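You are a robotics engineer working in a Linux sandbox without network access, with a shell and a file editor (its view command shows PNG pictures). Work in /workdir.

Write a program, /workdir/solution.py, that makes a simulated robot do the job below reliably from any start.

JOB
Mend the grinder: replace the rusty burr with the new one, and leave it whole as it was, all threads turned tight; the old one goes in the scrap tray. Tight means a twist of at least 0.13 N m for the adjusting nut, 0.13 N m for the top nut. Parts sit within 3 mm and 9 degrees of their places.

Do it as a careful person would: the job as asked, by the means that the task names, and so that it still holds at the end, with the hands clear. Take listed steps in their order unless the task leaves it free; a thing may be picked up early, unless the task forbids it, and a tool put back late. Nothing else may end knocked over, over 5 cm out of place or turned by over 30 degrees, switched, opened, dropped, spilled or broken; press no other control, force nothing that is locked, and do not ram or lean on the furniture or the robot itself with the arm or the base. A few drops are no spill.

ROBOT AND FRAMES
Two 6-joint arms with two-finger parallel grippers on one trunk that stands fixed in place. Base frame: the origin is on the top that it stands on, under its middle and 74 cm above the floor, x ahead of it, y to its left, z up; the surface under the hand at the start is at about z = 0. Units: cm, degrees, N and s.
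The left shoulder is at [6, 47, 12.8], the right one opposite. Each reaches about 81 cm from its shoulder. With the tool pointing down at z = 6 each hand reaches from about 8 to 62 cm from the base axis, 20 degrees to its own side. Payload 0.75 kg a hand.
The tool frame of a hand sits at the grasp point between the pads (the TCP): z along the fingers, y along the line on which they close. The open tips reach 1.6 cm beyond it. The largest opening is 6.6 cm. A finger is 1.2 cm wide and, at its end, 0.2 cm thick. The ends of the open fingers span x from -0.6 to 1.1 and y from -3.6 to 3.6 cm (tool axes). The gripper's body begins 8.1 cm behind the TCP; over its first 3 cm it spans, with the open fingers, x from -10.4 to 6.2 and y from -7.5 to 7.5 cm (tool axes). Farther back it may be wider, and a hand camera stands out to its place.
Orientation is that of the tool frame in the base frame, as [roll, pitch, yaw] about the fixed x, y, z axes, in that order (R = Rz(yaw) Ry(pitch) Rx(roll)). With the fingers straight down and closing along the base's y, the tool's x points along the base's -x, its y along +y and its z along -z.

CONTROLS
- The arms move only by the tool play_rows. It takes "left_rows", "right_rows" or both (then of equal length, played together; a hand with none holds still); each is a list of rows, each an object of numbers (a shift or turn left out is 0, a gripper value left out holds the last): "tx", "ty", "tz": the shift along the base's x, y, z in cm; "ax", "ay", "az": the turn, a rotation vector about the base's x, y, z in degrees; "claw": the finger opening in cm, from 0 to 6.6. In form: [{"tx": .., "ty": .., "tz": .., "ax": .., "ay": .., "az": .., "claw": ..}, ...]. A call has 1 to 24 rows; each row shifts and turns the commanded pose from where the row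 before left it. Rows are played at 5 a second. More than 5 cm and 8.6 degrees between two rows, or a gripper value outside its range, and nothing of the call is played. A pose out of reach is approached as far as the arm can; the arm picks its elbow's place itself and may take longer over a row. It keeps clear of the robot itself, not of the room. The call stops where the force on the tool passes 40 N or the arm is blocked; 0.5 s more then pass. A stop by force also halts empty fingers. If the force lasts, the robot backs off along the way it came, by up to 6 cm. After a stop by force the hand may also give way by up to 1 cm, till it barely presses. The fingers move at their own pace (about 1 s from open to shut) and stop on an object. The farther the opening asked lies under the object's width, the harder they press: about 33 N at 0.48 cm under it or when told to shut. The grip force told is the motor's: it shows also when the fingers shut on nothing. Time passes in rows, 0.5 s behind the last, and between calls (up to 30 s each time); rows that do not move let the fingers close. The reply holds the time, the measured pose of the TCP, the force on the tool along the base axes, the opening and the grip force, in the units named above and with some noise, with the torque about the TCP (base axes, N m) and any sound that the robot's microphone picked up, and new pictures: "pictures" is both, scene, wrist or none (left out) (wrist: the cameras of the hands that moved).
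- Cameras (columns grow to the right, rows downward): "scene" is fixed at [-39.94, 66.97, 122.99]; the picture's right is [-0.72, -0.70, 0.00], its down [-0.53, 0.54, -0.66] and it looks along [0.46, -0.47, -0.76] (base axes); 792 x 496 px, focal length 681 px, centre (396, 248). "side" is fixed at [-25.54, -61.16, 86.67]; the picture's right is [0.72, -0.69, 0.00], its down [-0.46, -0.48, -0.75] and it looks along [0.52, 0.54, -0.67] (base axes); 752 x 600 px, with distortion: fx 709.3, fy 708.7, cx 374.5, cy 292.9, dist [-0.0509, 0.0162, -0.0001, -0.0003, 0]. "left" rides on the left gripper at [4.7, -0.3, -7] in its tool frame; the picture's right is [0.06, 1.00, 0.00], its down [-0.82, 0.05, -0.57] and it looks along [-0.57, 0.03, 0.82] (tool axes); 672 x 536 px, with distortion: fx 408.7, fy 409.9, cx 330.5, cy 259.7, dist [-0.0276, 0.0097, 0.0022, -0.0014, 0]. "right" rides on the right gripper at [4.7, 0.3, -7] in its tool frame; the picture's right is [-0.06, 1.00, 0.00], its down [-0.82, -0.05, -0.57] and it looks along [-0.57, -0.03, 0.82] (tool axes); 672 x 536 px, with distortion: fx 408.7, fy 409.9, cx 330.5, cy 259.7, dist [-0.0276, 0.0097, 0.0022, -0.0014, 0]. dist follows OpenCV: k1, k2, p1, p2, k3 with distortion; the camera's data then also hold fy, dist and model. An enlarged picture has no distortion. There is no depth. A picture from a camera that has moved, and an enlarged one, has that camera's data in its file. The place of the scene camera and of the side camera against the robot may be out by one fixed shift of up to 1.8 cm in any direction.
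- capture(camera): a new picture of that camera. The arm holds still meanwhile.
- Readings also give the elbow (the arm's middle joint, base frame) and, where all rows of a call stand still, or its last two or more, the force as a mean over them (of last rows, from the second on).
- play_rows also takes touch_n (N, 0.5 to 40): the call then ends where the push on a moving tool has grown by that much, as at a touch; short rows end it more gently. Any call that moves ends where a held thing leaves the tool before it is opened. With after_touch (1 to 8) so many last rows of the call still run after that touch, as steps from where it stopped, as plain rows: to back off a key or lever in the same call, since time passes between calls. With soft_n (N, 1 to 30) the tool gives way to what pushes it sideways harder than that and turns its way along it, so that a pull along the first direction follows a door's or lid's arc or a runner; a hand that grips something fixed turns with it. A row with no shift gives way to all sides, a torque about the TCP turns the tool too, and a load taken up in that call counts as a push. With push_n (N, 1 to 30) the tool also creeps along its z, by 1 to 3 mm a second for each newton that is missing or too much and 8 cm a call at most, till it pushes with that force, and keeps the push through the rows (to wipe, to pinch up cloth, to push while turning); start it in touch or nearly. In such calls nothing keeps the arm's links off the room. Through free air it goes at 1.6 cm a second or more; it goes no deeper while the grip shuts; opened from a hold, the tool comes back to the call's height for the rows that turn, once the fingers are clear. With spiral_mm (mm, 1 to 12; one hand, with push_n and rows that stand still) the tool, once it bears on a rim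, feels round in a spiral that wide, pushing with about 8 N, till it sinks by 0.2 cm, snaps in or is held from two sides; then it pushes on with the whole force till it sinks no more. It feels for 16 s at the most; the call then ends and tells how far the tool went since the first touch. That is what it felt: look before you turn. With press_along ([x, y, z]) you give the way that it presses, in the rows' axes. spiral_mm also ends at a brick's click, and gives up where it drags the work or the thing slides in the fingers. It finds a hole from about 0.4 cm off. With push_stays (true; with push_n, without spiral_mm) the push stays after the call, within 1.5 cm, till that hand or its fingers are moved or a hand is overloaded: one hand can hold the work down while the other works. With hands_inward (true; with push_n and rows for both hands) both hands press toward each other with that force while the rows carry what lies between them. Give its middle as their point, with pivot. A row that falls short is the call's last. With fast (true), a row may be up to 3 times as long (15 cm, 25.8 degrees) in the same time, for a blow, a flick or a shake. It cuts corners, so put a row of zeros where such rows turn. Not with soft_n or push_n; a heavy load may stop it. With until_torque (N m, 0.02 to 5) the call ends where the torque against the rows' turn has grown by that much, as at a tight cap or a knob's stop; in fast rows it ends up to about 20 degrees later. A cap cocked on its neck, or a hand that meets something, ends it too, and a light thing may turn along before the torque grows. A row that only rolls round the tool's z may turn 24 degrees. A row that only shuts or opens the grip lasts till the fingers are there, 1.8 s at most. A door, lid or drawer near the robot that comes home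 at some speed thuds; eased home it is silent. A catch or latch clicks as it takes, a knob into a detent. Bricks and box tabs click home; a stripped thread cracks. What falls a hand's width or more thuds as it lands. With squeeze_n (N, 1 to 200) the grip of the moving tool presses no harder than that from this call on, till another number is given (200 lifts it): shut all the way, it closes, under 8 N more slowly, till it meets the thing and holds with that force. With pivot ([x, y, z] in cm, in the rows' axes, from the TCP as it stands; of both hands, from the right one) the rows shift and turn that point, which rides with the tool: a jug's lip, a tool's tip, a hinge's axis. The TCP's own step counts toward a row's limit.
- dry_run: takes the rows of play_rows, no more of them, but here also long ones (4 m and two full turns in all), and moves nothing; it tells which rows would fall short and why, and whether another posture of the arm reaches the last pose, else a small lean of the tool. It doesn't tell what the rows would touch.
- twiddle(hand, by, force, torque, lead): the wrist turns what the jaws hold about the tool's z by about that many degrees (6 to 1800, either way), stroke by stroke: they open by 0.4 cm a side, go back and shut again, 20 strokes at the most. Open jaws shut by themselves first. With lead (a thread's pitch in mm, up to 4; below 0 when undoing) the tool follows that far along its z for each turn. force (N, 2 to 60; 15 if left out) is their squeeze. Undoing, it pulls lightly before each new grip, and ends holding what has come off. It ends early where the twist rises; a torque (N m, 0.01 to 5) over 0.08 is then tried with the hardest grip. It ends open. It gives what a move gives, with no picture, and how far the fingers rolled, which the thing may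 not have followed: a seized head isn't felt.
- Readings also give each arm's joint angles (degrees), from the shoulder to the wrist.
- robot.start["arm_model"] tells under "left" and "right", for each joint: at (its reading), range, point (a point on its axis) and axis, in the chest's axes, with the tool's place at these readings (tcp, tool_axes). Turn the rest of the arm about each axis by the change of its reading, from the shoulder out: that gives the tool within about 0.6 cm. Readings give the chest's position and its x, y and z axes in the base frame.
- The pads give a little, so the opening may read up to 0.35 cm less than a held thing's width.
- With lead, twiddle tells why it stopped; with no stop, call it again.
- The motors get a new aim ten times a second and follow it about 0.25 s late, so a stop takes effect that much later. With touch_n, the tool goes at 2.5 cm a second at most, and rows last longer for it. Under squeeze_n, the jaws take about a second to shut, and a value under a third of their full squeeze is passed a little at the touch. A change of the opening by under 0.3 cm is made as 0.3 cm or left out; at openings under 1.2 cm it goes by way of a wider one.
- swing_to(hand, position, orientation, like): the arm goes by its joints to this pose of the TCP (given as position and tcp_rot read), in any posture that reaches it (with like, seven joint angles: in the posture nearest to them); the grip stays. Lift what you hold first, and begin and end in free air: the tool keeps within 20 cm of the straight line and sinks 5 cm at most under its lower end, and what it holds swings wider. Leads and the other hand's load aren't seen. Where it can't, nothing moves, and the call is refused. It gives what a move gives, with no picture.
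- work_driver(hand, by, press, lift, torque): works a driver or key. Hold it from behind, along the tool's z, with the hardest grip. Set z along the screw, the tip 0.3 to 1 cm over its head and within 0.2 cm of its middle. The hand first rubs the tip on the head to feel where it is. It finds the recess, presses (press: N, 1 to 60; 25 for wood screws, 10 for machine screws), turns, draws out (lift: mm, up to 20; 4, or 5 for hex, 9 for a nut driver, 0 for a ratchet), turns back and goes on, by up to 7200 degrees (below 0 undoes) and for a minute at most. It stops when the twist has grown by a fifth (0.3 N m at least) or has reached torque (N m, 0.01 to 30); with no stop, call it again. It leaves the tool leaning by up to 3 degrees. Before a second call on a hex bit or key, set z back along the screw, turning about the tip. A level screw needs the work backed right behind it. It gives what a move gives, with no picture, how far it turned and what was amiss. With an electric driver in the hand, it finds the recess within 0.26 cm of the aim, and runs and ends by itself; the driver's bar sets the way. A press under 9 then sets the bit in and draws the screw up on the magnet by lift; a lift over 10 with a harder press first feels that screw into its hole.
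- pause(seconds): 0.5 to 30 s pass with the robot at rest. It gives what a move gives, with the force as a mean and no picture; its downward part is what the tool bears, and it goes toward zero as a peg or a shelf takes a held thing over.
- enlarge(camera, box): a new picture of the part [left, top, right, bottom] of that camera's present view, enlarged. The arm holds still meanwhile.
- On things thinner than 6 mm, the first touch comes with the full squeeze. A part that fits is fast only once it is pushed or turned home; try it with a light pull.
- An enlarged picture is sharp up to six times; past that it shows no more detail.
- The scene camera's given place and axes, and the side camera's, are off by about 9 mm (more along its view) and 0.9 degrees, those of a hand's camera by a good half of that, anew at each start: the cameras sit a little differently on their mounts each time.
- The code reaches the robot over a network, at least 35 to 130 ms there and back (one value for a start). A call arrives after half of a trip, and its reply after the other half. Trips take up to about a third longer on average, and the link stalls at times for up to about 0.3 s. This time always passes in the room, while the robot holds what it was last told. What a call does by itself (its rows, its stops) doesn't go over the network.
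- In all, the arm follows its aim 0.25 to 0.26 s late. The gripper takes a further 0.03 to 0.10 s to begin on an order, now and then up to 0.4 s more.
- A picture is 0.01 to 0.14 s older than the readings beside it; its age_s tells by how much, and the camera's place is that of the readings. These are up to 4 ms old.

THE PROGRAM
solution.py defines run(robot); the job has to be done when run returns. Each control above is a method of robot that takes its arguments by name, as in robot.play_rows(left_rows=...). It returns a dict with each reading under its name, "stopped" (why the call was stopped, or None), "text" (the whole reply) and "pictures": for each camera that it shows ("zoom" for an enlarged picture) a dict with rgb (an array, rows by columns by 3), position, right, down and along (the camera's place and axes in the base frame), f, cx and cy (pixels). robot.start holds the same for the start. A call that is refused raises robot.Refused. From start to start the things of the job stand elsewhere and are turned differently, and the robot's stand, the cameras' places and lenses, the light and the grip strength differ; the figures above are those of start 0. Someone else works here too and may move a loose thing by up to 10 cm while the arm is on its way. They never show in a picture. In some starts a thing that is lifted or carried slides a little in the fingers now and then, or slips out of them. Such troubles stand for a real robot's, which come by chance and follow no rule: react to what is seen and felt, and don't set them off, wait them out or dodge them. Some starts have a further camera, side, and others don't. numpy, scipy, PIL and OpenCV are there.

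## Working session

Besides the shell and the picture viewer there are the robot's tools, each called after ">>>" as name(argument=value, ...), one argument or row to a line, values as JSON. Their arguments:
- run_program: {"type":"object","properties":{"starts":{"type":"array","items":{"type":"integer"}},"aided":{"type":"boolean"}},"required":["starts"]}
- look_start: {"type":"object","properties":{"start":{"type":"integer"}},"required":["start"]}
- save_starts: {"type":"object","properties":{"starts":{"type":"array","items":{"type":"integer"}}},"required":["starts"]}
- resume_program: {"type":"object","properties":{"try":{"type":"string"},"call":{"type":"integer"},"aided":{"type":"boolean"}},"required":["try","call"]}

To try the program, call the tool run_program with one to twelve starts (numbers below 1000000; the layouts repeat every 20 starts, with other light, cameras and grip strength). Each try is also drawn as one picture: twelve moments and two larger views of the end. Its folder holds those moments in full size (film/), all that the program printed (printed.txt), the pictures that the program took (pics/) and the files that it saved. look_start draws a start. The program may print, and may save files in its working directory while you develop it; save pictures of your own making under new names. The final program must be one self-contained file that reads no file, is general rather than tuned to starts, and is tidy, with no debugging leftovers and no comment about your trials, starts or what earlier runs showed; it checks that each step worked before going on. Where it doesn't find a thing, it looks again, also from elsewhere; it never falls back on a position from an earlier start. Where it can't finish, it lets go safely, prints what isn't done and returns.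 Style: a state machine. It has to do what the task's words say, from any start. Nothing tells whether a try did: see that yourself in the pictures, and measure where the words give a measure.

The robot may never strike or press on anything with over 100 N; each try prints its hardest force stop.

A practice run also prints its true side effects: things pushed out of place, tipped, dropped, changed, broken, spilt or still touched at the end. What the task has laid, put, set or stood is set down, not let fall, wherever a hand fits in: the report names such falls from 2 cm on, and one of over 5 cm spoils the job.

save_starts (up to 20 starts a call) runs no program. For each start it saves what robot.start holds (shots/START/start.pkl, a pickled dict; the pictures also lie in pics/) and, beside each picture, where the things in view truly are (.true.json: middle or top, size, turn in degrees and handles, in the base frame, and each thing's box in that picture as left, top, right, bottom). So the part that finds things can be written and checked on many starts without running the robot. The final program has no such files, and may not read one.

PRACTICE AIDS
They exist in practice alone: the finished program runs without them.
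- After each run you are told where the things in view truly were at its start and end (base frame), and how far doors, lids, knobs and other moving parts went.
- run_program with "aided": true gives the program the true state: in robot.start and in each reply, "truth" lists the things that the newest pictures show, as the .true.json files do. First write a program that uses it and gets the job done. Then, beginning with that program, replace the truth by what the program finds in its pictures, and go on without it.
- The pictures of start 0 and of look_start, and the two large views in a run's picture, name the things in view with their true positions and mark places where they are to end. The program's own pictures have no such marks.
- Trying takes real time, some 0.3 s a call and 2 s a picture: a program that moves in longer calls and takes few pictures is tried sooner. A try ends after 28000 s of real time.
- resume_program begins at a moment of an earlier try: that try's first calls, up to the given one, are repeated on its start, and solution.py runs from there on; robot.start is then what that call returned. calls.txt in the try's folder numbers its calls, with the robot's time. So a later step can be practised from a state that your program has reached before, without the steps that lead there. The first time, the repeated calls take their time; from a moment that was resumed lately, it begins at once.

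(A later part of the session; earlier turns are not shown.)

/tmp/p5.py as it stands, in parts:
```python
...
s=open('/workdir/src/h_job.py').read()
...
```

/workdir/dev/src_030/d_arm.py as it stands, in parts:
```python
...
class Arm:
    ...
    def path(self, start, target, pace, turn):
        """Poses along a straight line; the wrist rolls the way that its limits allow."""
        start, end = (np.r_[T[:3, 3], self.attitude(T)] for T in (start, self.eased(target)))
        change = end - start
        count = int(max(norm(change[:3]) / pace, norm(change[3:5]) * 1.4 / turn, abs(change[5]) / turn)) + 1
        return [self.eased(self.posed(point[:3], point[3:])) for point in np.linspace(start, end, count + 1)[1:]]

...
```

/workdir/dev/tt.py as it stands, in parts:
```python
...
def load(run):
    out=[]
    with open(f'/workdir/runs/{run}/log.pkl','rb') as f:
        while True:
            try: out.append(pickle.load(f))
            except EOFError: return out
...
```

```bash
cd /workdir && ls runs/030_start512 && cat runs/030_start512/printed.txt && sed -n 900,945p runs/030_start512/calls.txt | cut -c1-260 && cat dev/trace.py && cat dev/tt.py
```

```text
calls.txt
film
film.png
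pics
printed.txt
solution.py
The grinder is whole with its new burr, both nuts are tight, and the rusty burr is in the tray.
900 918.1 s play_rows
901 918.9 s play_rows
902 919.6 s play_rows
903 920.4 s play_rows
904 921.1 s play_rows
905 922.0 s play_rows
906 922.7 s play_rows
907 923.5 s play_rows
908 924.2 s play_rows
909 925.0 s play_rows
910 925.7 s play_rows
911 926.5 s play_rows
912 927.2 s play_rows
913 928.0 s play_rows
914 928.7 s play_rows
915 929.5 s play_rows
916 930.2 s play_rows
917 931.0 s play_rows
918 931.7 s play_rows
919 932.5 s play_rows
920 933.3 s play_rows
921 934.1 s play_rows
922 934.8 s play_rows
923 935.6 s play_rows
924 936.4 s play_rows
925 937.2 s play_rows
926 937.9 s play_rows
927 939.0 s pause
928 940.0 s pause
929 941.0 s pause
930 941.8 s play_rows
931 942.7 s play_rows
932 942.8 s capture
933 943.5 s dry_run
934 944.5 s play_rows
935 945.8 s play_rows
936 950.4 s play_rows
937 952.4 s play_rows
938 952.4 s capture
939 953.9 s play_rows
940 954.6 s play_rows
941 955.4 s play_rows
942 956.1 s play_rows
943 956.9 s play_rows
944 957.6 s play_rows
945 957.7 s capture
# ---- dev tracing (not part of the final program)
import sys as _sys
np.set_printoptions(precision=2,suppress=True,linewidth=250)
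_N={'cover':'hopper cover','collar':'locking collar','crank':'grinder crank','tray':'boxmill scrap'}
class _T: job=None; fits=[]; f=None; pic=0
def _truth(name):
    for _,_,_,r in _T.job.robot.log[::-1]:
        if r.get('truth'):
            for t in r['truth']:
                if t['name']==_N.get(name,name): return 'T[%s z%s y%s t%s]'%(t.get('centre',t.get('top'))[:2],t.get('foot_top_z',[0])[0],t['yaw'],t.get('tilt'))
            return 'T[unseen]'
    return ''
def _log(*a):
    print('%4d %4.0f'%(_T.job.robot.n,_T.job.arm.reply['time']),*a,file=_T.f,flush=True)
_best=best
def best(fits,least=8):
    f=_best(fits,least); _T.fits.append(f); return f
def _sup(k): return ' '.join('%.2f/%d'%(f.support,len(f.hit)) if f else '-' for f in _T.fits[k:])
def _wrap(cls,name,before,after):
    f=getattr(cls,name)
    def g(self,*a,**k):
        del _T.fits[:-40]; mark=object(); n0=_T.job.robot.n; b=before(self,*a,**k); keep=_T.fits; _T.fits=[]; r='RAISED'
        try: r=f(self,*a,**k); return r
        finally: _log(after(self,r,b,n0,*a,**k),_sup(0)); _T.fits=keep
    setattr(cls,name,g)
_no=lambda *a,**k:None
def _pz(T): return '%s y%.0f t%.1f'%(T[:3,3],yaw_of(T),tilt_of(T))
def _forces(arm,n0,key='_wrist_force',i=2,fmt='%.0f'): return ' '.join(fmt%r[arm.side+key][i] for n,_,_,r in _T.job.robot.log[n0+1:] if arm.side+key in r)
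for _n in 'survey search inspect unscrew lift_off fit_on screw_on check_crank slacken straighten park scrap pick_up recover take_stock give_up'.split():
    def _b(s,n=_n): _log('==',n,s.scene.held or (s.due if n=='pick_up' else s.scene.top)); return s.scene.held
    _wrap(Job,_n,_b,lambda s,r,b,n0,n=_n:'-- %s %s %s grinder %s %s'%(n,s.arm.side,repr(_sys.exc_info()[1]) if r=='RAISED' else '',s.scene.calibration.state[24:],_truth('grinder')))
_wrap(Arm,'creep',_no,lambda s,r,b,n0,t,*a,**k:'  creep %s to %.2f miss %s Fz %s Fxy %s'%(r,apply(s.pose,s.point)[2],s.miss(t),_forces(s,n0),s.force[:2]))
_wrap(Arm,'settle',_no,lambda s,r,b,n0,t,*a,**k:'  settle n%d miss %s'%(_T.job.robot.n-n0,s.miss(t)))
_wrap(Arm,'allows',_no,lambda s,r,b,n0,t:'  allows %s %s'%(r,t[:3,3]))
_wrap(Job,'close',_no,lambda s,r,b,n0,name:'  close w%.2f g%.0f F%s roll %.0f'%(s.arm.opening,s.arm.reply[s.arm.side+'_grip_force'],s.arm.force,s.arm.roll))
_wrap(Job,'tighten',_no,lambda s,r,b,n0,idle:'  tighten %s idle %.2f Mz %s'%(r,idle,_forces(s.arm,n0,'_moment',2,'%.2f')))
_wrap(Scene,'sight',lambda s,a,**k:inv(a.camera)@s.on_shaft(17),lambda s,r,b,n0,a,**k:'  sight d%s'%twist_of(inv(b)@inv(a.camera)@s.on_shaft(17)))
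_wrap(Scene,'calibrate',_no,lambda s,r,b,n0,a,first:'  cal %s %s %s'%(a.side,a.offsets,s.calibration.state[24:]))
_wrap(Scene,'fit_mount',_no,lambda s,r,b,n0,a,sh:'  mount')
_wrap(Scene,'gauge',_no,lambda s,r,b,n0,a:'  gauge %s %s %.2f %s'%(s.top,r,s.stack[s.top],_truth(s.top)))
_wrap(Scene,'crank_turn',_no,lambda s,r,b,n0,a:'  crank_turn %s %s nut %s grinder %s'%(r if r=='RAISED' else round(r,1),_truth('crank'),_truth('top nut'),_truth('grinder')))
_wrap(Scene,'rise',_no,lambda s,r,b,n0,a,m:'  rise %s %s %s'%(r if r=='RAISED' else round(r,2),_truth('grinder'),_truth(s.held)))
_wrap(Scene,'spot',lambda s,n,*a:s.lying[n],lambda s,r,b,n0,n,sh,reach,sup,*a:'  spot %s r%d %s roll %s %s d%s %s'%(n,reach,r,s.rolls.get(n),_pz(s.lying[n]),twist_of(inv(b)@s.lying[n])[[0,1,2,5]],_truth(n)))
_wrap(Scene,'measure_hold',lambda s,a,**k:a.hold,lambda s,r,b,n0,a,**k:'  hold%s d%s on %s %s'%('!'*len(k),twist_of(inv(b)@a.hold),_pz(inv(s.grinder)@a.pose@a.hold),_truth(s.held)))
def run(robot):
    _T.f=open('log.txt','w'); _T.job=Job(Rec(robot)); _T.job.run()
# truth timeline: python dev/tt.py RUN name [from to]
import pickle,sys,numpy as np
def load(run):
    out=[]
    with open(f'/workdir/runs/{run}/log.pkl','rb') as f:
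        while True:
            try: out.append(pickle.load(f))
            except EOFError: return out
if __name__=='__main__':
    L=load(sys.argv[1]); name=sys.argv[2]; a,b=(int(sys.argv[3]),int(sys.argv[4])) if len(sys.argv)>3 else (0,1e9)
    last=None
    for n,c,kw,r in L:
        if a<=n<=b and r.get('truth') and c in('capture','enlarge','start'):
            T={t['name']:t for t in r['truth']}
            if name in T:
                t=T[name]; g=T.get('grinder')
                s=(t.get('centre'),t.get('foot_top_z'),t['yaw'],t.get('tilt'),g and g['yaw'])
                if s!=last: print(n,*s)
                last=s
```

```bash
cd /workdir && ls runs | tr '\n' ' '; echo; for r in runs/029_*; do echo $r; grep -h "tighten True" $r/log.txt | awk '{printf "   %s idle %s ...", $1,$6; for(i=NF-27;i<=NF;i++) if(i>7) printf " %s",$i; print ""}'; done
```

```text
002_start13 003_start3 004_start3 004_start5 005_start3 006_start3 006_start5 007_start3 008_start3 009_start3 010_start3 011_start3 012_start3 013_start3 014_start3 015_start3 016_start3 017_start3 018_start3 019_start3 020_start3 021_start0 021_start1 021_start13 021_start14 021_start4 021_start6 021_start8 021_start9 022_start10 022_start13 022_start2 022_start3 023_start0 023_start1 023_start13 023_start14 023_start4 023_start7 023_start8 023_start9 024_start101 024_start104 024_start107 024_start108 024_start109 024_start113 025_start105 025_start106 025_start111 025_start112 025_start115 025_start116 026_start202 026_start203 026_start205 026_start206 026_start210 026_start211 026_start212 026_start215 026_start216 026_start217 026_start218 026_start219 027_start300 027_start301 027_start303 027_start304 027_start305 027_start307 027_start308 027_start309 027_start310 027_start313 027_start314 027_start318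 028_start301 028_start307 028_start308 028_start310 028_start313 028_start314 029_start300 029_start400 029_start402 029_start406 029_start407 029_start408 029_start409 029_start411 029_start413 029_start415 029_start417 029_start419 030_start500 030_start501 030_start503 030_start504 030_start505 030_start508 030_start510 030_start512 030_start513 030_start514 030_start516 030_start518 
runs/029_start300
   1027 idle 0.01 ... 0.03 0.03 0.05 0.02 -0.01 0.01 0.05 0.02 0.02 0.04 0.02 0.01 0.02 0.04 0.06 0.04 0.05 0.03 0.04 0.01 0.03 0.05 0.11 0.33 0.34 0.29 0.32
   1393 idle -0.00 ... 0.02 0.05 0.05 0.05 0.03 0.03 -0.01 0.05 0.03 0.07 0.06 0.08 0.18 0.14 0.12 0.13 0.18 0.14 0.15 0.15 0.21 0.18 0.15 0.14 0.26 0.22 0.18 0.19
   1501 idle -0.01 ... 0.07 0.07 0.04 0.02 0.03 0.06 0.03 0.09 0.19 0.12 0.11 0.07 0.17 0.13 0.15 0.13 0.22 0.16 0.15 0.12 0.23 0.17 0.12 0.10 0.32 0.24 0.19 0.16
runs/029_start400
   957 idle 0.01 ... 0.03 0.01 0.00 0.04 0.04 0.00 0.00 0.02 0.01 0.00 0.02 0.02 0.05 0.05 0.02 0.04 0.05 0.01 0.02 0.06 0.17 0.12 0.14 0.17 0.32 0.30 0.29 0.31
   1303 idle 0.00 ... 0.00 0.01 0.05 0.07 0.02 0.01 0.02 0.03 0.06 0.01 0.11 0.12 0.15 0.15 0.09 0.08 0.19 0.15 0.17 0.13 0.21 0.23 0.13 0.10 0.26 0.19 0.19 0.19
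   1407 idle 0.01 ... 0.15 0.10 0.10 0.06 0.15 0.15 0.14 0.10 0.17 0.16 0.13 0.09 0.22 0.16 0.16 0.15 0.21 0.23 0.18 0.11 0.25 0.22 0.18 0.15 0.29 0.29 0.24 0.19
runs/029_start402
   936 idle 0.01 ... 0.01 0.01 0.03 -0.02 0.03 0.00 0.05 0.06 0.00 0.06 0.04 0.04 0.04 0.03 0.02 0.00 0.01 0.04 0.06 0.06 0.15 0.13 0.10 0.17 0.29 0.26 0.29 0.26
   1296 idle -0.02 ... 0.02 0.03 0.04 0.03 0.04 0.04 0.02 0.05 0.06 0.06 0.07 0.08 0.17 0.13 0.11 0.05 0.18 0.17 0.15 0.11 0.18 0.13 0.13 0.10 0.24 0.21 0.17 0.20
   1401 idle 0.01 ... 0.06 0.09 0.17 0.12 0.09 0.06 0.13 0.07 0.15 0.15 0.09 0.13 0.21 0.17 0.12 0.08 0.22 0.19 0.16 0.13 0.24 0.21 0.14 0.15 0.28 0.24 0.20 0.14
runs/029_start406
   1049 idle -0.00 ... 0.00 0.03 0.01 0.01 0.03 0.02 0.02 0.01 0.04 0.04 0.01 0.03 0.05 0.05 0.02 0.05 0.03 0.03 0.03 0.02 0.04 0.01 0.03 0.03 0.19 0.23 0.24 0.20
   1442 idle 0.01 ... 0.00 0.12 0.13 0.08 0.08 0.05 0.13 0.08 0.11 0.06 0.20 0.16 0.18 0.14 0.27 0.23 0.25 0.20
   1576 idle 0.02 ... 0.00 0.19 0.16 0.12 0.12 0.12 0.12 0.18 0.11 0.12 0.13 0.31 0.25 0.19 0.17
   1717 idle -0.01 ... -0.01 0.11 0.09 0.07 0.10 0.14 0.13 0.10 0.10 0.05 0.17 0.13 0.08 0.12 0.19 0.21 0.16 0.16 0.29 0.17 0.17 0.19
runs/029_start407
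   956 idle -0.01 ... 0.05 0.03 0.00 0.03 0.02 0.03 0.01 0.01 0.05 0.06 -0.01 0.01 0.02 0.03 0.01 0.03 0.05 0.04 0.04 0.00 0.16 0.09 0.12 0.12 0.28 0.24 0.22 0.24
   1363 idle 0.02 ... 0.02 0.01 -0.01 0.05 0.02 0.07 0.02 0.05 0.05 0.09 0.06 0.05 0.02 0.10 0.12 0.12 0.21 0.13 0.14 0.13 0.21 0.17 0.18 0.15 0.26 0.25 0.23 0.17
   1463 idle 0.00 ... 0.00 0.04 0.06 0.00 0.07 0.02 0.06 0.06 0.17 0.14 0.16 0.08 0.20 0.16 0.13 0.10 0.18 0.18 0.18 0.10 0.26 0.18 0.18 0.16 0.23 0.24 0.20 0.19
runs/029_start408
   1194 idle -0.00 ... 0.01 0.03 0.04 0.01 0.00 0.05 0.02 0.04 0.04 0.05 0.01 0.04 0.03 -0.01 0.01 0.05 0.04 0.04 0.06 0.06 0.01 0.04 0.02 0.05 0.37 0.33 0.36 0.31
   1572 idle -0.00 ... 0.05 0.01 0.05 0.02 -0.03 0.03 0.03 0.00 0.06 0.06 0.08 0.08 0.14 0.12 0.08 0.08 0.18 0.13 0.11 0.11 0.22 0.17 0.14 0.16 0.25 0.23 0.18 0.15
   1678 idle 0.03 ... 0.03 0.02 0.04 0.05 0.03 -0.01 0.08 0.09 0.17 0.13 0.08 0.11 0.19 0.17 0.13 0.10 0.21 0.21 0.18 0.14 0.29 0.22 0.19 0.16 0.31 0.25 0.20 0.15
runs/029_start409
   877 idle 0.02 ... 0.02 0.00 0.01 0.02 0.01 0.02 0.07 0.05 0.01 0.01 0.02 0.06 0.09 0.03 0.05 0.05 0.05 0.02 0.01 0.07 0.04 0.05 0.05 0.10 0.48 0.47 0.45 0.45
   1286 idle -0.00 ... 0.02 0.04 0.05 0.05 0.04 0.02 0.04 0.12 0.14 0.06 0.11 0.10 0.16 0.13 0.13 0.08 0.18 0.14 0.17 0.14 0.21 0.13 0.19 0.13 0.26 0.23 0.19 0.22
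   1378 idle 0.01 ... 0.02 0.06 0.07 0.03 0.02 0.02 0.04 0.07 0.06 0.20 0.13 0.11 0.11 0.22 0.19 0.11 0.14 0.22 0.22 0.20 0.17 0.30 0.26 0.18 0.19
runs/029_start411
   920 idle -0.02 ... 0.02 0.04 0.05 0.06 -0.01 -0.02 0.02 -0.02 0.06 -0.01 0.01 -0.01 -0.02 0.04 0.03 0.05 0.02 0.05 -0.01 0.07 0.14 0.17 0.16 0.14 0.32 0.29 0.23 0.24
   1274 idle -0.01 ... 0.01 0.05 0.03 0.09 0.06 0.07 0.08 0.11 0.15 0.12 0.08 0.07 0.13 0.15 0.09 0.11 0.19 0.15 0.14 0.09 0.19 0.18 0.15 0.11 0.22 0.23 0.18 0.15
   1386 idle 0.02 ... 0.14 0.11 0.08 0.05 0.19 0.14 0.12 0.09 0.21 0.17 0.15 0.08 0.20 0.22 0.15 0.15 0.25 0.23 0.17 0.16 0.28 0.19 0.19 0.17 0.31 0.24 0.21 0.19
   1473 idle 0.00 ... 0.01 0.03 0.08 0.07 0.02 0.07 0.04 0.05 0.18 0.17 0.17 0.11 0.22 0.20 0.15 0.15 0.28 0.16 0.20 0.17
runs/029_start413
   913 idle 0.01 ... 0.05 0.03 0.00 0.04 0.07 0.01 0.00 -0.01 0.06 0.01 0.04 0.03 0.04 0.00 0.03 0.06 0.01 0.06 0.04 0.02 0.07 0.03 0.01 0.51 0.51 0.48 0.52
   1261 idle -0.01 ... 0.02 0.25 0.22 0.16 0.16
   1352 idle 0.01 ... -0.02 0.00 0.06 0.02 0.00 0.04 0.02 0.06 0.07 0.18 0.13 0.14 0.12 0.22 0.16 0.20 0.12 0.23 0.22 0.18 0.13 0.30 0.28 0.21 0.21
runs/029_start415
   964 idle -0.02 ... 0.07 0.04 0.07 0.05 0.04 0.04 0.00 0.05 0.05 0.07 0.05 0.01 0.01 0.05 0.05 0.04 0.04 0.04 0.04 0.02 0.02 0.02 0.03 0.00 0.26 0.25 0.26 0.26
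   1307 idle 0.01 ... 0.10 0.04 0.03 0.02 0.05 0.07 0.12 0.13 0.10 0.12 0.09 0.13 0.16 0.16 0.13 0.10 0.19 0.18 0.17 0.13 0.22 0.18 0.14 0.15 0.28 0.25 0.18 0.19
   1417 idle 0.01 ... 0.09 0.19 0.16 0.12 0.08 0.19 0.13 0.12 0.08 0.10 0.09 0.02 0.14 0.12 0.10 0.08 0.20 0.17 0.13 0.10 0.25 0.19 0.18 0.17 0.28 0.19 0.20 0.19
runs/029_start417
   967 idle 0.01 ... 0.00 0.02 0.04 0.05 0.03 0.02 0.02 0.04 -0.01 0.03 0.04 0.04 0.03 0.06 0.00 -0.02 0.03 0.03 0.05 0.02 0.03 0.01 0.03 0.11 0.25 0.22 0.23 0.24
   1326 idle -0.00 ... 0.01 0.04 0.02 0.00 0.03 0.01 0.00 0.03 0.03 0.07 0.09 0.10 0.13 0.11 0.11 0.09 0.22 0.17 0.16 0.11 0.19 0.19 0.17 0.10 0.23 0.24 0.21 0.21
   1418 idle -0.01 ... 0.00 0.07 0.00 0.04 0.04 0.04 0.06 0.06 0.11 0.11 0.12 0.11 0.09 0.20 0.17 0.11 0.08 0.25 0.20 0.20 0.13
runs/029_start419
   937 idle 0.03 ... 0.00 0.01 0.03 0.02 0.00 0.04 0.03 0.04 0.03 0.07 0.05 0.01 0.03 0.04 -0.01 0.03 0.04 0.01 0.02 0.03 0.01 0.04 0.01 0.05 0.25 0.24 0.26 0.22
   1287 idle 0.01 ... 0.06 0.04 0.06 0.02 0.00 0.05 0.00 0.03 -0.02 0.07 0.08 0.12 0.16 0.16 0.12 0.11 0.20 0.17 0.18 0.13 0.21 0.17 0.16 0.15 0.27 0.24 0.19 0.19
   1382 idle 0.01 ... -0.04 0.06 0.04 0.05 0.03 -0.02 0.04 0.09 0.03 0.18 0.17 0.14 0.09 0.21 0.16 0.17 0.16 0.25 0.21 0.18 0.15 0.30 0.23 0.22 0.17
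```

```bash
cd /workdir && python dev/tt.py 029_start400 "adjusting nut" | head -80; python - <<'P'
import sys; sys.path.insert(0,'dev')
from tt import load
L=load('029_start400')
print([ (t['name']) for t in L[0][3]['truth']])
for t in L[0][3]['truth']: print(t)
P
```

```text
0 [16.2, 7.6, 14.6] [14.0, 15.1] -92.0 0 -92.0
295 [16.2, 7.6, 14.7] [14.2, 15.3] -139.0 0 -92.0
301 [16.2, 7.7, 14.9] [14.3, 15.4] -180.0 0 -92.0
309 [16.2, 7.7, 15.0] [14.5, 15.6] 140.0 0 -92.0
315 [16.2, 7.7, 15.2] [14.6, 15.7] 100.0 0 -92.0
322 [16.2, 7.7, 15.3] [14.8, 15.9] 59.0 0 -92.0
328 [16.2, 7.7, 15.5] [14.9, 16.0] 14.0 0 -92.0
334 [16.2, 7.7, 15.6] [15.1, 16.2] -25.0 0 -92.0
342 [16.2, 7.7, 15.6] [15.1, 16.2] -65.0 0 -92.0
351 [16.2, 7.7, 15.6] [15.1, 16.2] -105.0 0 -92.0
360 [16.2, 7.7, 16.1] [15.5, 16.7] -105.0 0 -92.0
366 [16.2, 7.7, 18.1] [17.5, 18.7] -105.0 0 -92.0
372 [16.3, 7.6, 19.9] [19.3, 20.4] -105.0 0 -92.0
378 [27.5, -4.1, 5.0] [4.4, 5.7] -104.0 1 -92.0
399 [27.9, -4.0, 0.6] [0.0, 1.1] -103.0 0 -92.0
761 [27.7, -3.7, 2.3] [1.7, 3.0] -103.0 2 -92.0
765 [16.0, 7.8, 21.8] [21.3, 22.4] -103.0 0 -92.0
770 [16.2, 7.8, 19.6] [19.1, 20.2] -103.0 0 -92.0
795 [16.3, 7.7, 15.6] [15.1, 16.2] -101.0 0 -92.0
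815 [16.3, 7.7, 15.4] [14.9, 16.0] -66.0 0 -92.0
831 [16.3, 7.7, 15.3] [14.7, 15.8] -26.0 0 -92.0
844 [16.6, 8.0, 15.1] [14.6, 15.7] 21.0 0 -88.0
855 [16.6, 8.0, 15.0] [14.4, 15.5] 61.0 0 -88.0
866 [16.7, 8.1, 14.8] [14.3, 15.4] 102.0 0 -88.0
915 [16.7, 8.1, 14.7] [14.1, 15.2] 141.0 0 -88.0
960 [16.7, 8.1, 14.6] [14.0, 15.1] -102.0 0 -88.0
966 [16.6, 8.1, 14.6] [14.0, 15.1] -102.0 0 -88.0
1099 [16.7, 8.1, 14.6] [14.0, 15.1] -102.0 0 -88.0
1135 [16.6, 8.1, 14.6] [14.0, 15.1] -102.0 0 -88.0
1143 [16.7, 8.1, 14.6] [14.0, 15.1] -102.0 0 -88.0
1247 [16.6, 8.1, 14.6] [14.0, 15.1] -102.0 0 -88.0
1306 [16.7, 8.1, 14.6] [14.0, 15.1] -103.0 0 -88.0
1410 [16.7, 8.1, 14.6] [14.0, 15.1] -104.0 0 -88.0
['grinder', 'burr', 'hopper cover', 'locking collar', 'grinder crank', 'adjusting nut', 'top nut', 'boxmill scrap', 'leaflet', 'scrap tray']
{'name': 'grinder', 'centre': [15.9, 7.7, 9.3], 'size': [13.6, 14.2, 18.6], 'yaw': -92.0, 'tilt': 0, 'foot_top_z': [0.0, 18.6]}
{'name': 'burr', 'centre': [11.8, -3.3, 1.8], 'size': [3.5, 3.5, 3.6], 'yaw': 29.0, 'tilt': 0, 'foot_top_z': [0.0, 3.6]}
{'name': 'hopper cover', 'centre': [16.2, 7.6, 12.2], 'size': [10.0, 10.0, 3.7], 'yaw': -92.0, 'tilt': 0, 'foot_top_z': [10.3, 14.0]}
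{'name': 'locking collar', 'centre': [16.2, 7.6, 15.5], 'size': [2.8, 2.8, 0.9], 'yaw': -92.0, 'tilt': 0, 'foot_top_z': [15.1, 16.0]}
{'name': 'grinder crank', 'centre': [16.0, 3.4, 17.9], 'size': [11.1, 2.6, 3.9], 'yaw': -92.0, 'tilt': 0, 'foot_top_z': [16.0, 19.9]}
{'name': 'adjusting nut', 'centre': [16.2, 7.6, 14.6], 'size': [4.2, 4.2, 1.1], 'yaw': -92.0, 'tilt': 0, 'foot_top_z': [14.0, 15.1]}
{'name': 'top nut', 'centre': [16.2, 7.6, 18.4], 'size': [2.5, 2.5, 2.0], 'yaw': -92.0, 'tilt': 0, 'foot_top_z': [17.4, 19.4]}
{'name': 'boxmill scrap', 'top': [14.9, -13.3, 0.4], 'size': [10.4, 10.4], 'yaw': -94.0}
{'name': 'leaflet', 'centre': [35.8, 32.9, 13.3], 'size': [42.0, 19.3, 26.5], 'yaw': -87.0, 'tilt': 0, 'foot_top_z': [0.0, 26.5]}
{'name': 'scrap tray', 'centre': [14.9, -13.3, 1.1], 'size': [11.0, 11.0, 2.2], 'yaw': -94.0, 'tilt': 0, 'foot_top_z': [0.0, 2.2]}
```

```bash
cd /workdir && cat > dev/t40.py <<'P'
# nut yaw (relative to grinder) when set on the thread vs at the end
import sys,glob,os; sys.path.insert(0,'dev')
from tt import load
w=lambda a:(a+180)%360-180
for d in sorted(glob.glob('runs/02[679]_*')):
    run=os.path.basename(d)
    try: L=load(run)
    except Exception as e: continue
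    out=[]
    for name,zfree in (('adjusting nut',15.1),('top nut',18.0)):
        seq=[]
        for n,c,kw,r in L:
            if r.get('truth') and c in('capture','enlarge','start'):
                T={t['name']:t for t in r['truth']}
                if name in T and 'grinder' in T: seq.append((n,T[name]['foot_top_z'][0],w(T[name]['yaw']-T['grinder']['yaw'])))
        low=[i for i,s in enumerate(seq) if s[1]<3]
        if not low: continue
        after=seq[low[-1]:]
        hi=[i for i,s in enumerate(after) if s[1]>zfree+0.25]
        if not hi: continue
        after=after[hi[-1]+1:]
        if after: out.append('%s placed z%.1f y%4.0f end z%.1f y%4.0f d%4.0f'%(name[:3],after[0][1],after[0][2],after[-1][1],after[-1][2],w(after[-1][2]-after[0][2])))
    print(run,' | '.join(out))
P
python dev/t40.py
```

```text
026_start202 adj placed z15.1 y -10 end z14.0 y -17 d  -7 | top placed z18.0 y -41 end z17.4 y -52 d -11
026_start203 adj placed z15.1 y -18 end z14.0 y -21 d  -3 | top placed z18.0 y  -3 end z17.4 y -11 d  -8
026_start205 adj placed z15.1 y -12 end z14.0 y -17 d  -5 | top placed z18.0 y  -8 end z17.4 y -15 d  -7
026_start206 adj placed z15.1 y -23 end z14.0 y -44 d -21 | top placed z18.0 y -51 end z17.4 y -59 d  -8
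026_start210 adj placed z15.1 y -60 end z14.0 y -65 d  -5 | top placed z18.0 y -17 end z17.4 y -22 d  -5
026_start211 adj placed z15.1 y  -1 end z14.0 y  -4 d  -3 | top placed z18.0 y -12 end z17.4 y -17 d  -5
026_start212 adj placed z15.1 y  16 end z14.0 y  12 d  -4 | top placed z18.0 y  -9 end z17.4 y -13 d  -4
026_start215 adj placed z15.1 y  -9 end z14.0 y -14 d  -5 | top placed z18.0 y -43 end z17.4 y -51 d  -8
026_start216 adj placed z15.1 y  -7 end z14.0 y -15 d  -8 | top placed z18.0 y -12 end z17.4 y -22 d -10
026_start217 adj placed z15.1 y -31 end z14.0 y -51 d -20 | top placed z18.0 y  -2 end z17.4 y -23 d -21
026_start218 adj placed z15.1 y -18 end z14.0 y -23 d  -5 | top placed z18.0 y -55 end z17.4 y -62 d  -7
026_start219 adj placed z15.1 y -32 end z14.0 y -38 d  -6 | top placed z18.0 y   0 end z17.4 y -10 d -10
027_start300 adj placed z15.1 y -60 end z14.0 y -64 d  -4
027_start301 adj placed z15.1 y-113 end z14.0 y-116 d  -3 | top placed z18.0 y  14 end z17.4 y   6 d  -8
027_start303 adj placed z15.1 y -44 end z14.0 y -44 d   0 | top placed z18.0 y   8 end z17.4 y   1 d  -7
027_start304 adj placed z15.1 y  -1 end z14.0 y  -4 d  -3 | top placed z18.0 y -13 end z17.4 y -20 d  -7
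027_start305 adj placed z15.1 y  25 end z14.0 y  22 d  -3 | top placed z18.0 y  -4 end z17.4 y -14 d -10
027_start307 adj placed z15.1 y -10 end z14.0 y -29 d -19 | top placed z18.0 y -31 end z17.4 y -56 d -25
027_start308 
027_start309 adj placed z15.1 y -16 end z14.0 y -21 d  -5 | top placed z18.0 y -18 end z17.4 y -29 d -11
027_start310 adj placed z15.1 y -11 end z14.0 y -28 d -17 | top placed z18.0 y -53 end z17.4 y -63 d -10
027_start313 adj placed z15.1 y -16 end z14.0 y -17 d  -1 | top placed z18.0 y  -3 end z17.4 y -11 d  -8
027_start314 adj placed z15.1 y  -2 end z14.0 y  -2 d   0 | top placed z18.0 y -62 end z17.4 y -68 d  -6
027_start318 adj placed z15.1 y  -3 end z14.0 y -20 d -17 | top placed z18.0 y -55 end z17.4 y -61 d  -6
029_start300 adj placed z15.1 y -20 end z14.0 y -26 d  -6 | top placed z18.0 y  21 end z17.4 y  11 d -10
029_start400 adj placed z15.1 y  -9 end z14.0 y -16 d  -7 | top placed z18.0 y -43 end z17.4 y -54 d -11
029_start402 adj placed z15.1 y  23 end z14.0 y  17 d  -6 | top placed z18.0 y  -9 end z17.4 y -21 d -12
029_start406 adj placed z15.1 y  10 end z14.0 y   5 d  -5 | top placed z18.0 y -10 end z17.4 y -36 d -26
029_start407 adj placed z15.1 y   8 end z14.0 y   2 d  -6 | top placed z18.0 y  -1 end z17.4 y  -8 d  -7
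029_start408 adj placed z15.1 y   0 end z14.0 y  -6 d  -6 | top placed z18.0 y -42 end z17.4 y -52 d -10
029_start409 adj placed z15.1 y -20 end z14.0 y -28 d  -8 | top placed z18.0 y  -4 end z17.4 y -18 d -14
029_start411 adj placed z15.1 y  -1 end z14.0 y  -8 d  -7 | top placed z18.0 y -11 end z17.4 y -23 d -12
029_start413 adj placed z15.1 y -54 end z14.0 y -65 d -11 | top placed z18.0 y -10 end z17.4 y -24 d -14
029_start415 adj placed z15.1 y -10 end z14.0 y -15 d  -5 | top placed z18.0 y -45 end z17.4 y -53 d  -8
029_start417 adj placed z15.1 y -28 end z14.0 y -33 d  -5 | top placed z18.0 y -34 end z17.4 y -40 d  -6
029_start419 adj placed z15.1 y   0 end z14.0 y  -5 d  -5 | top placed z18.0 y  -9 end z17.4 y -17 d  -8
```

```bash
cd /workdir && cat src/a_geom.py src/b_model.py src/g_plan.py
```

```text
"""Mends a hand grinder: swaps its rusty burr for the new one and builds it up again, with both nuts tight.

Things are found by fitting their outlines in the pictures of the hands' cameras. The grinder also serves as the
target from which the errors of the arms' readings are learnt. Job, at the end of the file, is the state machine:

    survey -> choose -> unscrew, lift_off, park                 till the rusty burr is out
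                     -> scrap                                   the rusty burr
                     -> pick_up, fit_on, screw_on               till the grinder is whole
                     -> check_crank, slacken, straighten        till the crank stands as it did
                     -> inspect -> finish
    any trouble -> recover -> take_stock -> choose -> search    and give_up after too many
"""
from collections import namedtuple
from contextlib import suppress
from copy import copy
from typing import NamedTuple

import cv2
import numpy as np
from scipy import ndimage
from scipy.spatial import cKDTree
from scipy.spatial.transform import Rotation

# ---------------------------------------------------------------- geometry (cm, degrees)

inv = np.linalg.inv
norm = np.linalg.norm


def frame(at=(0, 0, 0), turn=(0, 0, 0)):
    """Rigid transform from a position and a rotation vector."""
    T = np.eye(4)
    T[:3, :3] = Rotation.from_rotvec(np.array(turn, float), degrees=True).as_matrix()
    T[:3, 3] = at
    return T


def upright(x, y, z=0.0, yaw=0.0):
    return frame((x, y, z), (0, 0, yaw))


def apply(T, points):
    return np.asarray(points, float) @ T[:3, :3].T + T[:3, 3]


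def turn_of(T):
    return Rotation.from_matrix(T[:3, :3]).as_rotvec(degrees=True)


def twist_of(T):
    return np.r_[T[:3, 3], turn_of(T)]


def yaw_of(T):
    return np.degrees(np.arctan2(T[1, 0], T[0, 0]))


def tilt_of(T):
    return np.degrees(np.arccos(np.clip(abs(T[2, 2]), 0, 1)))


def wrap(angle, period=360.0):
    return (angle + period / 2) % period - period / 2


def bearing(v):
    return np.degrees(np.arctan2(v[1], v[0]))


def heading(yaw):
    return np.array([np.cos(np.radians(yaw)), np.sin(np.radians(yaw))])


def spread(*sigmas):
    return np.diag(np.square(np.array(sigmas, float)))


def jacobian(function, x):
    here = function(x)
    return np.array([function(x + 1e-3 * d) - here for d in np.eye(len(x))]).T / 1e-3


def shifted(T, by):
    return frame(by) @ T


def raised(T, by):
    return shifted(T, (0, 0, by))


def levelled(T):
    return upright(*T[:3, 3], yaw_of(T))


def lattice(centre, reach, step):
    line = np.arange(-round(reach / step), round(reach / step) + 1) * step
    return np.stack(np.meshgrid(line, line), -1).reshape(-1, 2) + centre


# ---------------------------------------------------------------- shapes

PAINT = dict(table=(175, 163, 130), wood=(115, 70, 38), red=(150, 42, 34), iron=(52, 51, 50), brass=(135, 95, 20),
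             blue=(62, 86, 94), steel=(140, 135, 120), rust=(105, 62, 36), green=(62, 98, 58), black=(24, 23, 20))

# A convex piece. Its outline counts with that weight; a crease shows even against its own paint.
# A shape is a list of them from the bottom up.
Solid = namedtuple('Solid', 'name paint points weight crease', defaults=(1.0, False))


class Part(NamedTuple):
    """A part of the grinder."""
    shape: list
    seat: float             # the height of its foot on the shaft
    height: float
    width: float            # where it is gripped
    tips: float             # the height of the fingertips on it
    period: int = 0         # the turn after which it fits again; 0 if it fits at any
    pitch: float = 0.0
    thread: float = 0.0     # the length of its thread
    droop: float = 0.0      # how far it tips while it is loose on the shaft
    rolls: tuple = ()       # the angles about its x axis at which it can come to lie after a fall
    handle: tuple = ()      # the point by which it is taken then
    sure: float = 0.88      # the share of its outline that tells it from everything else in a picture


def lathe(*profile, at=(0, 0)):
    """Points of a turned shape from (radius, z) pairs."""
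    ring = np.array([heading(a) for a in np.arange(0, 360, 5.0)])
    return np.concatenate([np.c_[r * ring + at, np.full(len(ring), z)] for r, z in profile])


def block(*profile, corner=0.0):
    """Points of a square shape from (half width, z) pairs."""
    angles = np.add.outer(np.arange(4) * 90.0, np.linspace(0, 90, 5) if corner else [45.0])
    return np.array([[*((half - corner) * np.sign(heading(row.mean())) + corner * heading(a)), z]
                     for half, z in profile for row in angles for a in row])


def placed(solids, T):
    return [solid._replace(points=apply(T, solid.points)) for solid in solids]


def radius_of(solids):
    return max(norm(solid.points[:, :2], axis=1).max() for solid in solids)


def fingers(opening):
    shape = np.array([(0.85, 0.2, 1.6), (0.85, -0.012, 1.6), (-0.12, -0.015, 1.6), (2.1, 2.9, -4.6),
                      (-2.95, 0.78, -6.1), (-1, 4, -6.1)]) + (0, opening / 2, 0)
    return [Solid('finger', 'black', shape * (1, side, 1)) for side in (1, -1)]


def burr_shape(paint):
    return [Solid('foot', paint, lathe((1.71, 0)), 0.3, True),
            Solid('cone', paint, lathe((1.71, 0), (1.71, 0.3), (1.25, 1.75)), 0.3),
            Solid('neck', paint, lathe((1.25, 1.75), (1.25, 3.6)), 0.5),
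            Solid('face', paint, lathe((1.25, 3.6)), 1, True),
            Solid('hole', 'black', block((0.68, 3.6)), 1, True)]


def crank_shape():
    x = np.linspace(1.1, 7.9, 10)
    y = 0.71 * np.sin((x - 1.27) / 7.2 * 2 * np.pi)
    across = [0.56 * heading(90 + np.degrees(np.arctan(slope))) for slope in np.gradient(y, x)]
    cuts = [[(*(p + side * d), z) for side in (-1, 1) for z in (0, 0.33)] for p, d in zip(np.c_[x, y], across)]
    return [*[Solid('arm', 'iron', np.array(a + b)) for a, b in zip(cuts, cuts[1:])],
            Solid('arm', 'iron', lathe((0.98, 0), (0.98, 0.33), at=(8.5, 0))),
            Solid('hub', 'iron', lathe((1.3, 0), (1.3, 1.4))),
            Solid('hole', 'black', block((0.44, 1.4)), 1, True),
            Solid('stem', 'wood', lathe((0.55, 0.3), (0.65, 1.9), at=(8.5, 0)), 0),
            Solid('knob', 'wood', lathe((0.8, 1.7), (1.27, 2.14), (1.27, 3.28), (0.8, 3.7), at=(8.5, 0)))]


def ring_shape(paint, radius, height, hole):
    return [Solid('wall', paint, lathe((radius, 0), (radius, height)), 0.5),
            Solid('face', paint, lathe((radius, height)), 1, True), hole]


PARTS = {
    'rusty burr': Part(burr_shape('rust'), 8.2, 3.6, 2.5, 2.35, 90, rolls=(98,), handle=(0, 0, 2.9)),
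    'burr': Part(burr_shape('steel'), 8.2, 3.6, 2.5, 2.35, 90, rolls=(98,), handle=(0, 0, 2.9)),
    'cover': Part([Solid('dome', 'red', lathe((5, 0.55), (5, 0.79), (3.9, 1.66), (3, 2.2))),
                   Solid('boss', 'red', lathe((1.575, 2.25), (1.575, 3.65)), 0.4, True),
                   Solid('hole', 'steel', lathe((0.655, 3.7)), 1, True)], 10.3, 3.7, 3.15, 2.6),
    'adjusting nut': Part(ring_shape('brass', 2.09, 1.1, Solid('hole', 'brass', lathe((0.66, 1.1)), 1, True)),
                          14.0, 1.1, 4.2, 0.2, 0, 0.175, 1.1),
    'collar': Part(ring_shape('blue', 1.4, 0.9, Solid('hole', 'black', block((0.44, 0.9)), 1, True)),
                   15.1, 0.9, 2.8, 0.22, 90),
    'crank': Part(crank_shape(), 16.0, 1.4, 2.6, 0.3, 360, droop=5.5, rolls=(86, -86), handle=(8.5, 0, 2.7)),
    'top nut': Part([Solid('hole', 'black', lathe((0.35, -0.01)), 1, True),
                     Solid('cap', 'brass', lathe((1.25, 0), (1.25, 1.28), (0.98, 1.76), (0.45, 1.99)))],
                    17.4, 2.0, 2.5, 0.3, 0, 0.1, 0.6, rolls=(90, 125, 180), handle=(0, 0, 0.8))}
UPPER_PARTS = ['cover', 'adjusting nut', 'collar', 'crank', 'top nut']
TRAY = [Solid('tray', 'green', block((5.2, 0), (5.5, 1.6), (5.5, 2.2), corner=1.2))]
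THINGS = {**PARTS, 'tray': Part(TRAY, 0, 2.2, 11, 0, 90, sure=0.62)}
TRAY_FLOOR = 0.4
GUIDED = 18.2       # a part whose foot is under this height has to be in line with the shaft
CLEAR = 19.1        # and one whose foot is this high is off it
BODY = [Solid('foot', 'wood', block((6.69, 0.1), (6.69, 1.05), corner=0.25)),
        Solid('box', 'wood', block((5.75, 0.9), (5.75, 6.6)), 0),
        Solid('plate', 'wood', block((6.36, 6.85), (6.36, 7.34), corner=0.25)),
        Solid('throat', 'iron', lathe((3, 7.4), (4.8, 10)), 0),
        Solid('hopper', 'iron', lathe((5, 10), (5, 10.8))),
        Solid('bowl', 'black', lathe((4.635, 10.8)), 1, True)]
TRUNK = [Solid('trunk', 'iron', lathe((radius, top), at=(x, 0))) for x, radius, top in
         ((0, 5, 5), (0, 3.2, 13), (-1, 2, 60))]


def grounded(solids, pose):
    """The pose, raised or lowered till the solids touch the table."""
    return raised(pose, -min(solid.points[:, 2].min() for solid in placed(solids, pose)))


def rolled(name, roll):
    """The pose of a thing that lies on the table, rolled over by that angle."""
    thing = THINGS[name]
    return grounded(thing.shape, frame(turn=(roll, 0, 0)) @ upright(0, 0, -thing.height / 2)) if roll else np.eye(4)


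def shaft_above(z):
    """What shows of the shaft over that height."""
    sections = [('big square', block, 0.6, 8.6, 11.6, 0), ('thread', lathe, 0.6, 11.8, 14.85, 1),
                ('square', block, 0.4, 15.0, 17.27, 0.5), ('tip', lathe, 0.3, 17.4, 18.5, 1)]
    return [Solid(name, 'steel', form((half, max(low, z)), (half, high)), weight)
            for name, form, half, low, high, weight in sections if high > z + 0.1]


def grinder_shape(stack, unsure=None):
    """The grinder with parts at these heights on its shaft. Only what is sure to be in place counts for its outline."""
    solids, top = list(BODY), 0
    for name, height in stack.items():
        for solid in placed(PARTS[name].shape, upright(0, 0, height)):
            loose = name == unsure or solid.name in ('arm', 'knob', 'foot', 'cone')
            solids += [] if solid.name == 'hole' else [solid._replace(weight=0 if loose else solid.weight)]
        top = height + PARTS[name].height
    return solids + shaft_above(top)


def columns(solids):
    """The room that solids take up on the table, as points with the height of their tops."""
    points = []
    for solid in solids:
        rim = cv2.convexHull(solid.points[:, :2].astype(np.float32))
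        grid = lattice(rim[:, 0].mean(0), np.ptp(rim[:, 0], axis=0).max() / 2, 0.8)
        inside = [point for point in grid if cv2.pointPolygonTest(rim, point.tolist(), False) > 0]
        points += [(*point, solid.points[:, 2].max()) for point in [*rim[::3, 0], *inside]]
    return np.array(points)


# ---------------------------------------------------------------- choosing grips and places

SPARE_OPENING = 1.4     # how much wider than a part the fingers stand on their way round it
DETOUR = 6.0            # the awkwardness that is worth handing a part to the other arm
LEANS = (42, -30)       # the farthest that the hand leans close over the table: camera down, and camera up
TOPPLING = 28           # a part that is let go with more tilt than this may fall back on its side


def ranked(options):
    """Of (cost, choice) pairs, the choices that can be made, best first."""
    return [choice for cost, choice in sorted(options, key=lambda option: option[0]) if cost < np.inf]


class Planner:
    """Weighs the ways to hold, fit and put down one part by how awkward they are for an arm."""

    def __init__(self, scene, name):
        self.scene, self.name, self.part = scene, name, PARTS[name]
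        self.obstacles = scene.obstacles(name, *['tray'] * (name == 'rusty burr'))

    def strain(self, arm, tool, on_table=True):
        """Infinite where the pose is out of reach or the hand would strike something."""
        if not arm.reaches(tool):
            return np.inf
        balls = arm.balls(tool, self.part.width + SPARE_OPENING)
        overhang, height = balls[:, 3] - self.scene.room_at(balls), balls[:, 2] - balls[:, 3]
        cost = (arm.attitude(tool)[2] / 160) ** 2 + tilt_of(tool) / 6 + 0.2 * max(0, 4 - arm.spare(tool))
        cost += 0.25 * np.clip(overhang[height < TRAVEL] + 2, 0, 6).max(initial=0) ** 2
        if not on_table:
            return cost
        if np.any((overhang > height / 3)[:-FOREARM_BALLS]):
            return np.inf
        cost += 4 * sum(norm(twist_of(inv(tool) @ pose)) < 25 for pose in self.scene.mishaps)
        apart = balls[:, None, :3] - self.obstacles
        apart[..., 2] = np.maximum(apart[..., 2], 0)
        clearance = (norm(apart, axis=2).min(1) - balls[:, 3]).min()
        return cost + max(0, 2.5 - clearance) ** 2 if clearance > 0.3 else np.inf

    def holds(self):
        """Poses of the part in the hand, each with its drawback.

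        The crank's arm is best kept in view, and a flat part leaves little room for fingers that lean."""
        crank, flat = self.name == 'crank', self.part.tips < 1
        for face in range(-45, 46, 15) if crank else range(0, 360, 15):
            for lean in (0, 4, 8, 12, -6, -12):
                tool = pointing_down((0, 0, self.part.tips + TIPS - PADS[2]), face, lean) @ frame(-PADS)
                yield inv(tool), crank * abs(face) / 40 + flat * DETOUR * (abs(lean) > 4)

    def righting_holds(self, roll):
        """Holds on a part that has fallen over. The farther the hand leans to take it, the more it can tip it up."""
        for face in (90, -90):
            for taking, leaving in (LEANS, LEANS[::-1]):
                for share in (1, 0.7, 0.35, 0, -0.4):
                    lean = np.copysign(roll, leaving) + share * taking
                    tilt = abs(lean - leaving)
                    tool = pointing_down(self.part.handle, face, lean) @ frame(-PADS)
                    yield inv(tool), tilt / 3 + 3 * (tilt > TOPPLING)

    def knob_holds(self, favoured):
        """Arms and holds with a finger on either side of the fitted crank's knob, best first."""
        holds = [inv(pointing_down(self.part.handle, face, lean) @ frame(-PADS))
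                 for face in (0, 180, 25, -25, 155, -155) for lean in (0, 8, -8, 16, -16)]
        pose = self.scene.on_shaft(self.part.seat)
        return ranked((self.strain(arm, pose @ inv(hold), False) + 5 * abs(hold[1, 0]) + 2 * (arm is not favoured),
                       (arm, hold)) for arm in self.scene.arms for hold in holds)

    def along_shaft(self, arm, hold, yaw):
        tools = [self.scene.on_shaft(z, yaw) @ inv(hold) for z in (GUIDED, self.part.seat)]
        return max(self.strain(arm, tool, False) for tool in tools) if arm.reaches(tools[0]) else np.inf

    def goal(self, arm, hold):
        """The cost and the yaw of the best way to bring the held part to where it is to end, turned as it was."""
        if crosswise(hold):
            return np.inf, 0
        if self.name == 'rusty burr':
            middle = self.scene.lying['tray'][:2, 3]
            return min((self.strain(arm, upright(*middle, TRAY_FLOOR, yaw) @ inv(hold)), yaw)
                       for yaw in range(0, 360, 30))
        turned = 1.5 * (self.name in ('collar', 'cover'))
        return min((self.along_shaft(arm, hold, yaw) + turned * (yaw != 0), yaw)
                   for yaw in range(0, 360, self.part.period or 30))

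    def lift_off(self, arm):
        """The best hold for taking the part off the shaft."""
        options = [(self.along_shaft(arm, hold, 0) + drawback, hold) for hold, drawback in self.holds()]
        options = sorted((option for option in options if option[0] < np.inf), key=lambda option: option[0])
        if not options:
            raise Trouble(f'the {self.name} is out of reach')
        if self.name == 'rusty burr':
            options = [(cost + min(self.goal(arm, hold)[0], DETOUR), hold) for cost, hold in options[:30]]
        return min(options, key=lambda option: option[0])[1]

    def pick_ups(self, arms, detour):
        """Arms and holds for taking the part from the table, best first."""
        options, pose, roll = [], self.scene.pose_of(self.name), self.scene.rolls.get(self.name)
        for arm in arms:
            for hold, drawback in self.righting_holds(roll) if roll else self.holds():
                cost = self.strain(arm, pose @ inv(hold)) + drawback
                options += [(cost + min(self.goal(arm, hold)[0], detour), (arm, hold))] if cost < np.inf else []
        return ranked(options)

    def relapse(self, pose):
        """The drawback of the best next hold, if the part leans so far in that pose that it may fall back."""
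        tilt = np.degrees(np.arctan2(pose[2, 1], pose[2, 2]))
        if abs(tilt) < TOPPLING:
            return 0
        roll = min(self.part.rolls, key=lambda roll: abs(wrap(roll - tilt)))
        fallen = upright(*pose[:2, 3], 0, yaw_of(pose)) @ rolled(self.name, roll)
        return next((drawback for hold, drawback in sorted(self.righting_holds(roll), key=lambda option: option[1])
                     for arm in self.scene.arms if self.strain(arm, fallen @ inv(hold)) < np.inf), 100)

    def parkings(self, arm, partner=None):
        """Poses on bare table for the held part, best first. Those that both arms reach are kept for handing over."""
        spots = lattice(MIDDLE, BETWEEN + 4, 4 if crosswise(arm.hold) else 2)
        spots = spots[(spots[:, 0] > 0) & (self.scene.room_at(spots) > 3)]
        stretch = np.max([norm(spots - each.shoulder[:2], axis=1) for each in (arm, partner or arm)], 0)
        remoteness = 0.06 * np.abs(stretch - 33) + 0.3 * np.maximum(27 - stretch, 0)
        remoteness += 0.02 * norm(spots - self.scene.grinder[:2, 3], axis=1)
        if not partner:
            remoteness += 1.5 * np.all([norm(spots - each.shoulder[:2], axis=1) < 60 for each in self.scene.arms], 0)
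        stance = np.eye(4)
        if crosswise(arm.hold):
            tipped = [pointing_down((0, 0, 0), 0, lean) @ arm.hold for lean in LEANS]
            stance = grounded(self.part.shape, max(tipped, key=lambda pose: pose[2, 2]))
        others, foot = cKDTree(self.scene.obstacles()[:, :2]), columns(self.part.shape)
        upright_holds = [hold for hold, _ in self.holds() if tilt_of(hold) < 1][::2]
        options = []
        for k in np.argsort(remoteness):
            if len(options) > 8 and remoteness[k] > min(cost for cost, _ in options):
                break
            here = []
            for yaw in range(0, 360, 45):
                pose = upright(*spots[k], 0, yaw) @ stance
                taken = apply(pose, foot)
                gap = min(others.query(taken[:, :2])[0].min(), self.scene.room_at(taken).min())
                cost = self.strain(arm, pose @ inv(arm.hold)) if gap > 3 else np.inf
                here += [(cost + 0.3 * max(0, 7 - gap) + self.relapse(pose), pose)] if cost < np.inf else []
            cost, pose = min(here, key=lambda option: option[0], default=(np.inf, None))
            if partner and cost < np.inf:
                cost += min(self.strain(partner, upright(*pose[:2, 3], 0, yaw_of(pose)) @ inv(hold))
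                            for hold in upright_holds)
            options += [(cost + remoteness[k], pose)] if cost < np.inf else []
        return ranked(options)
```

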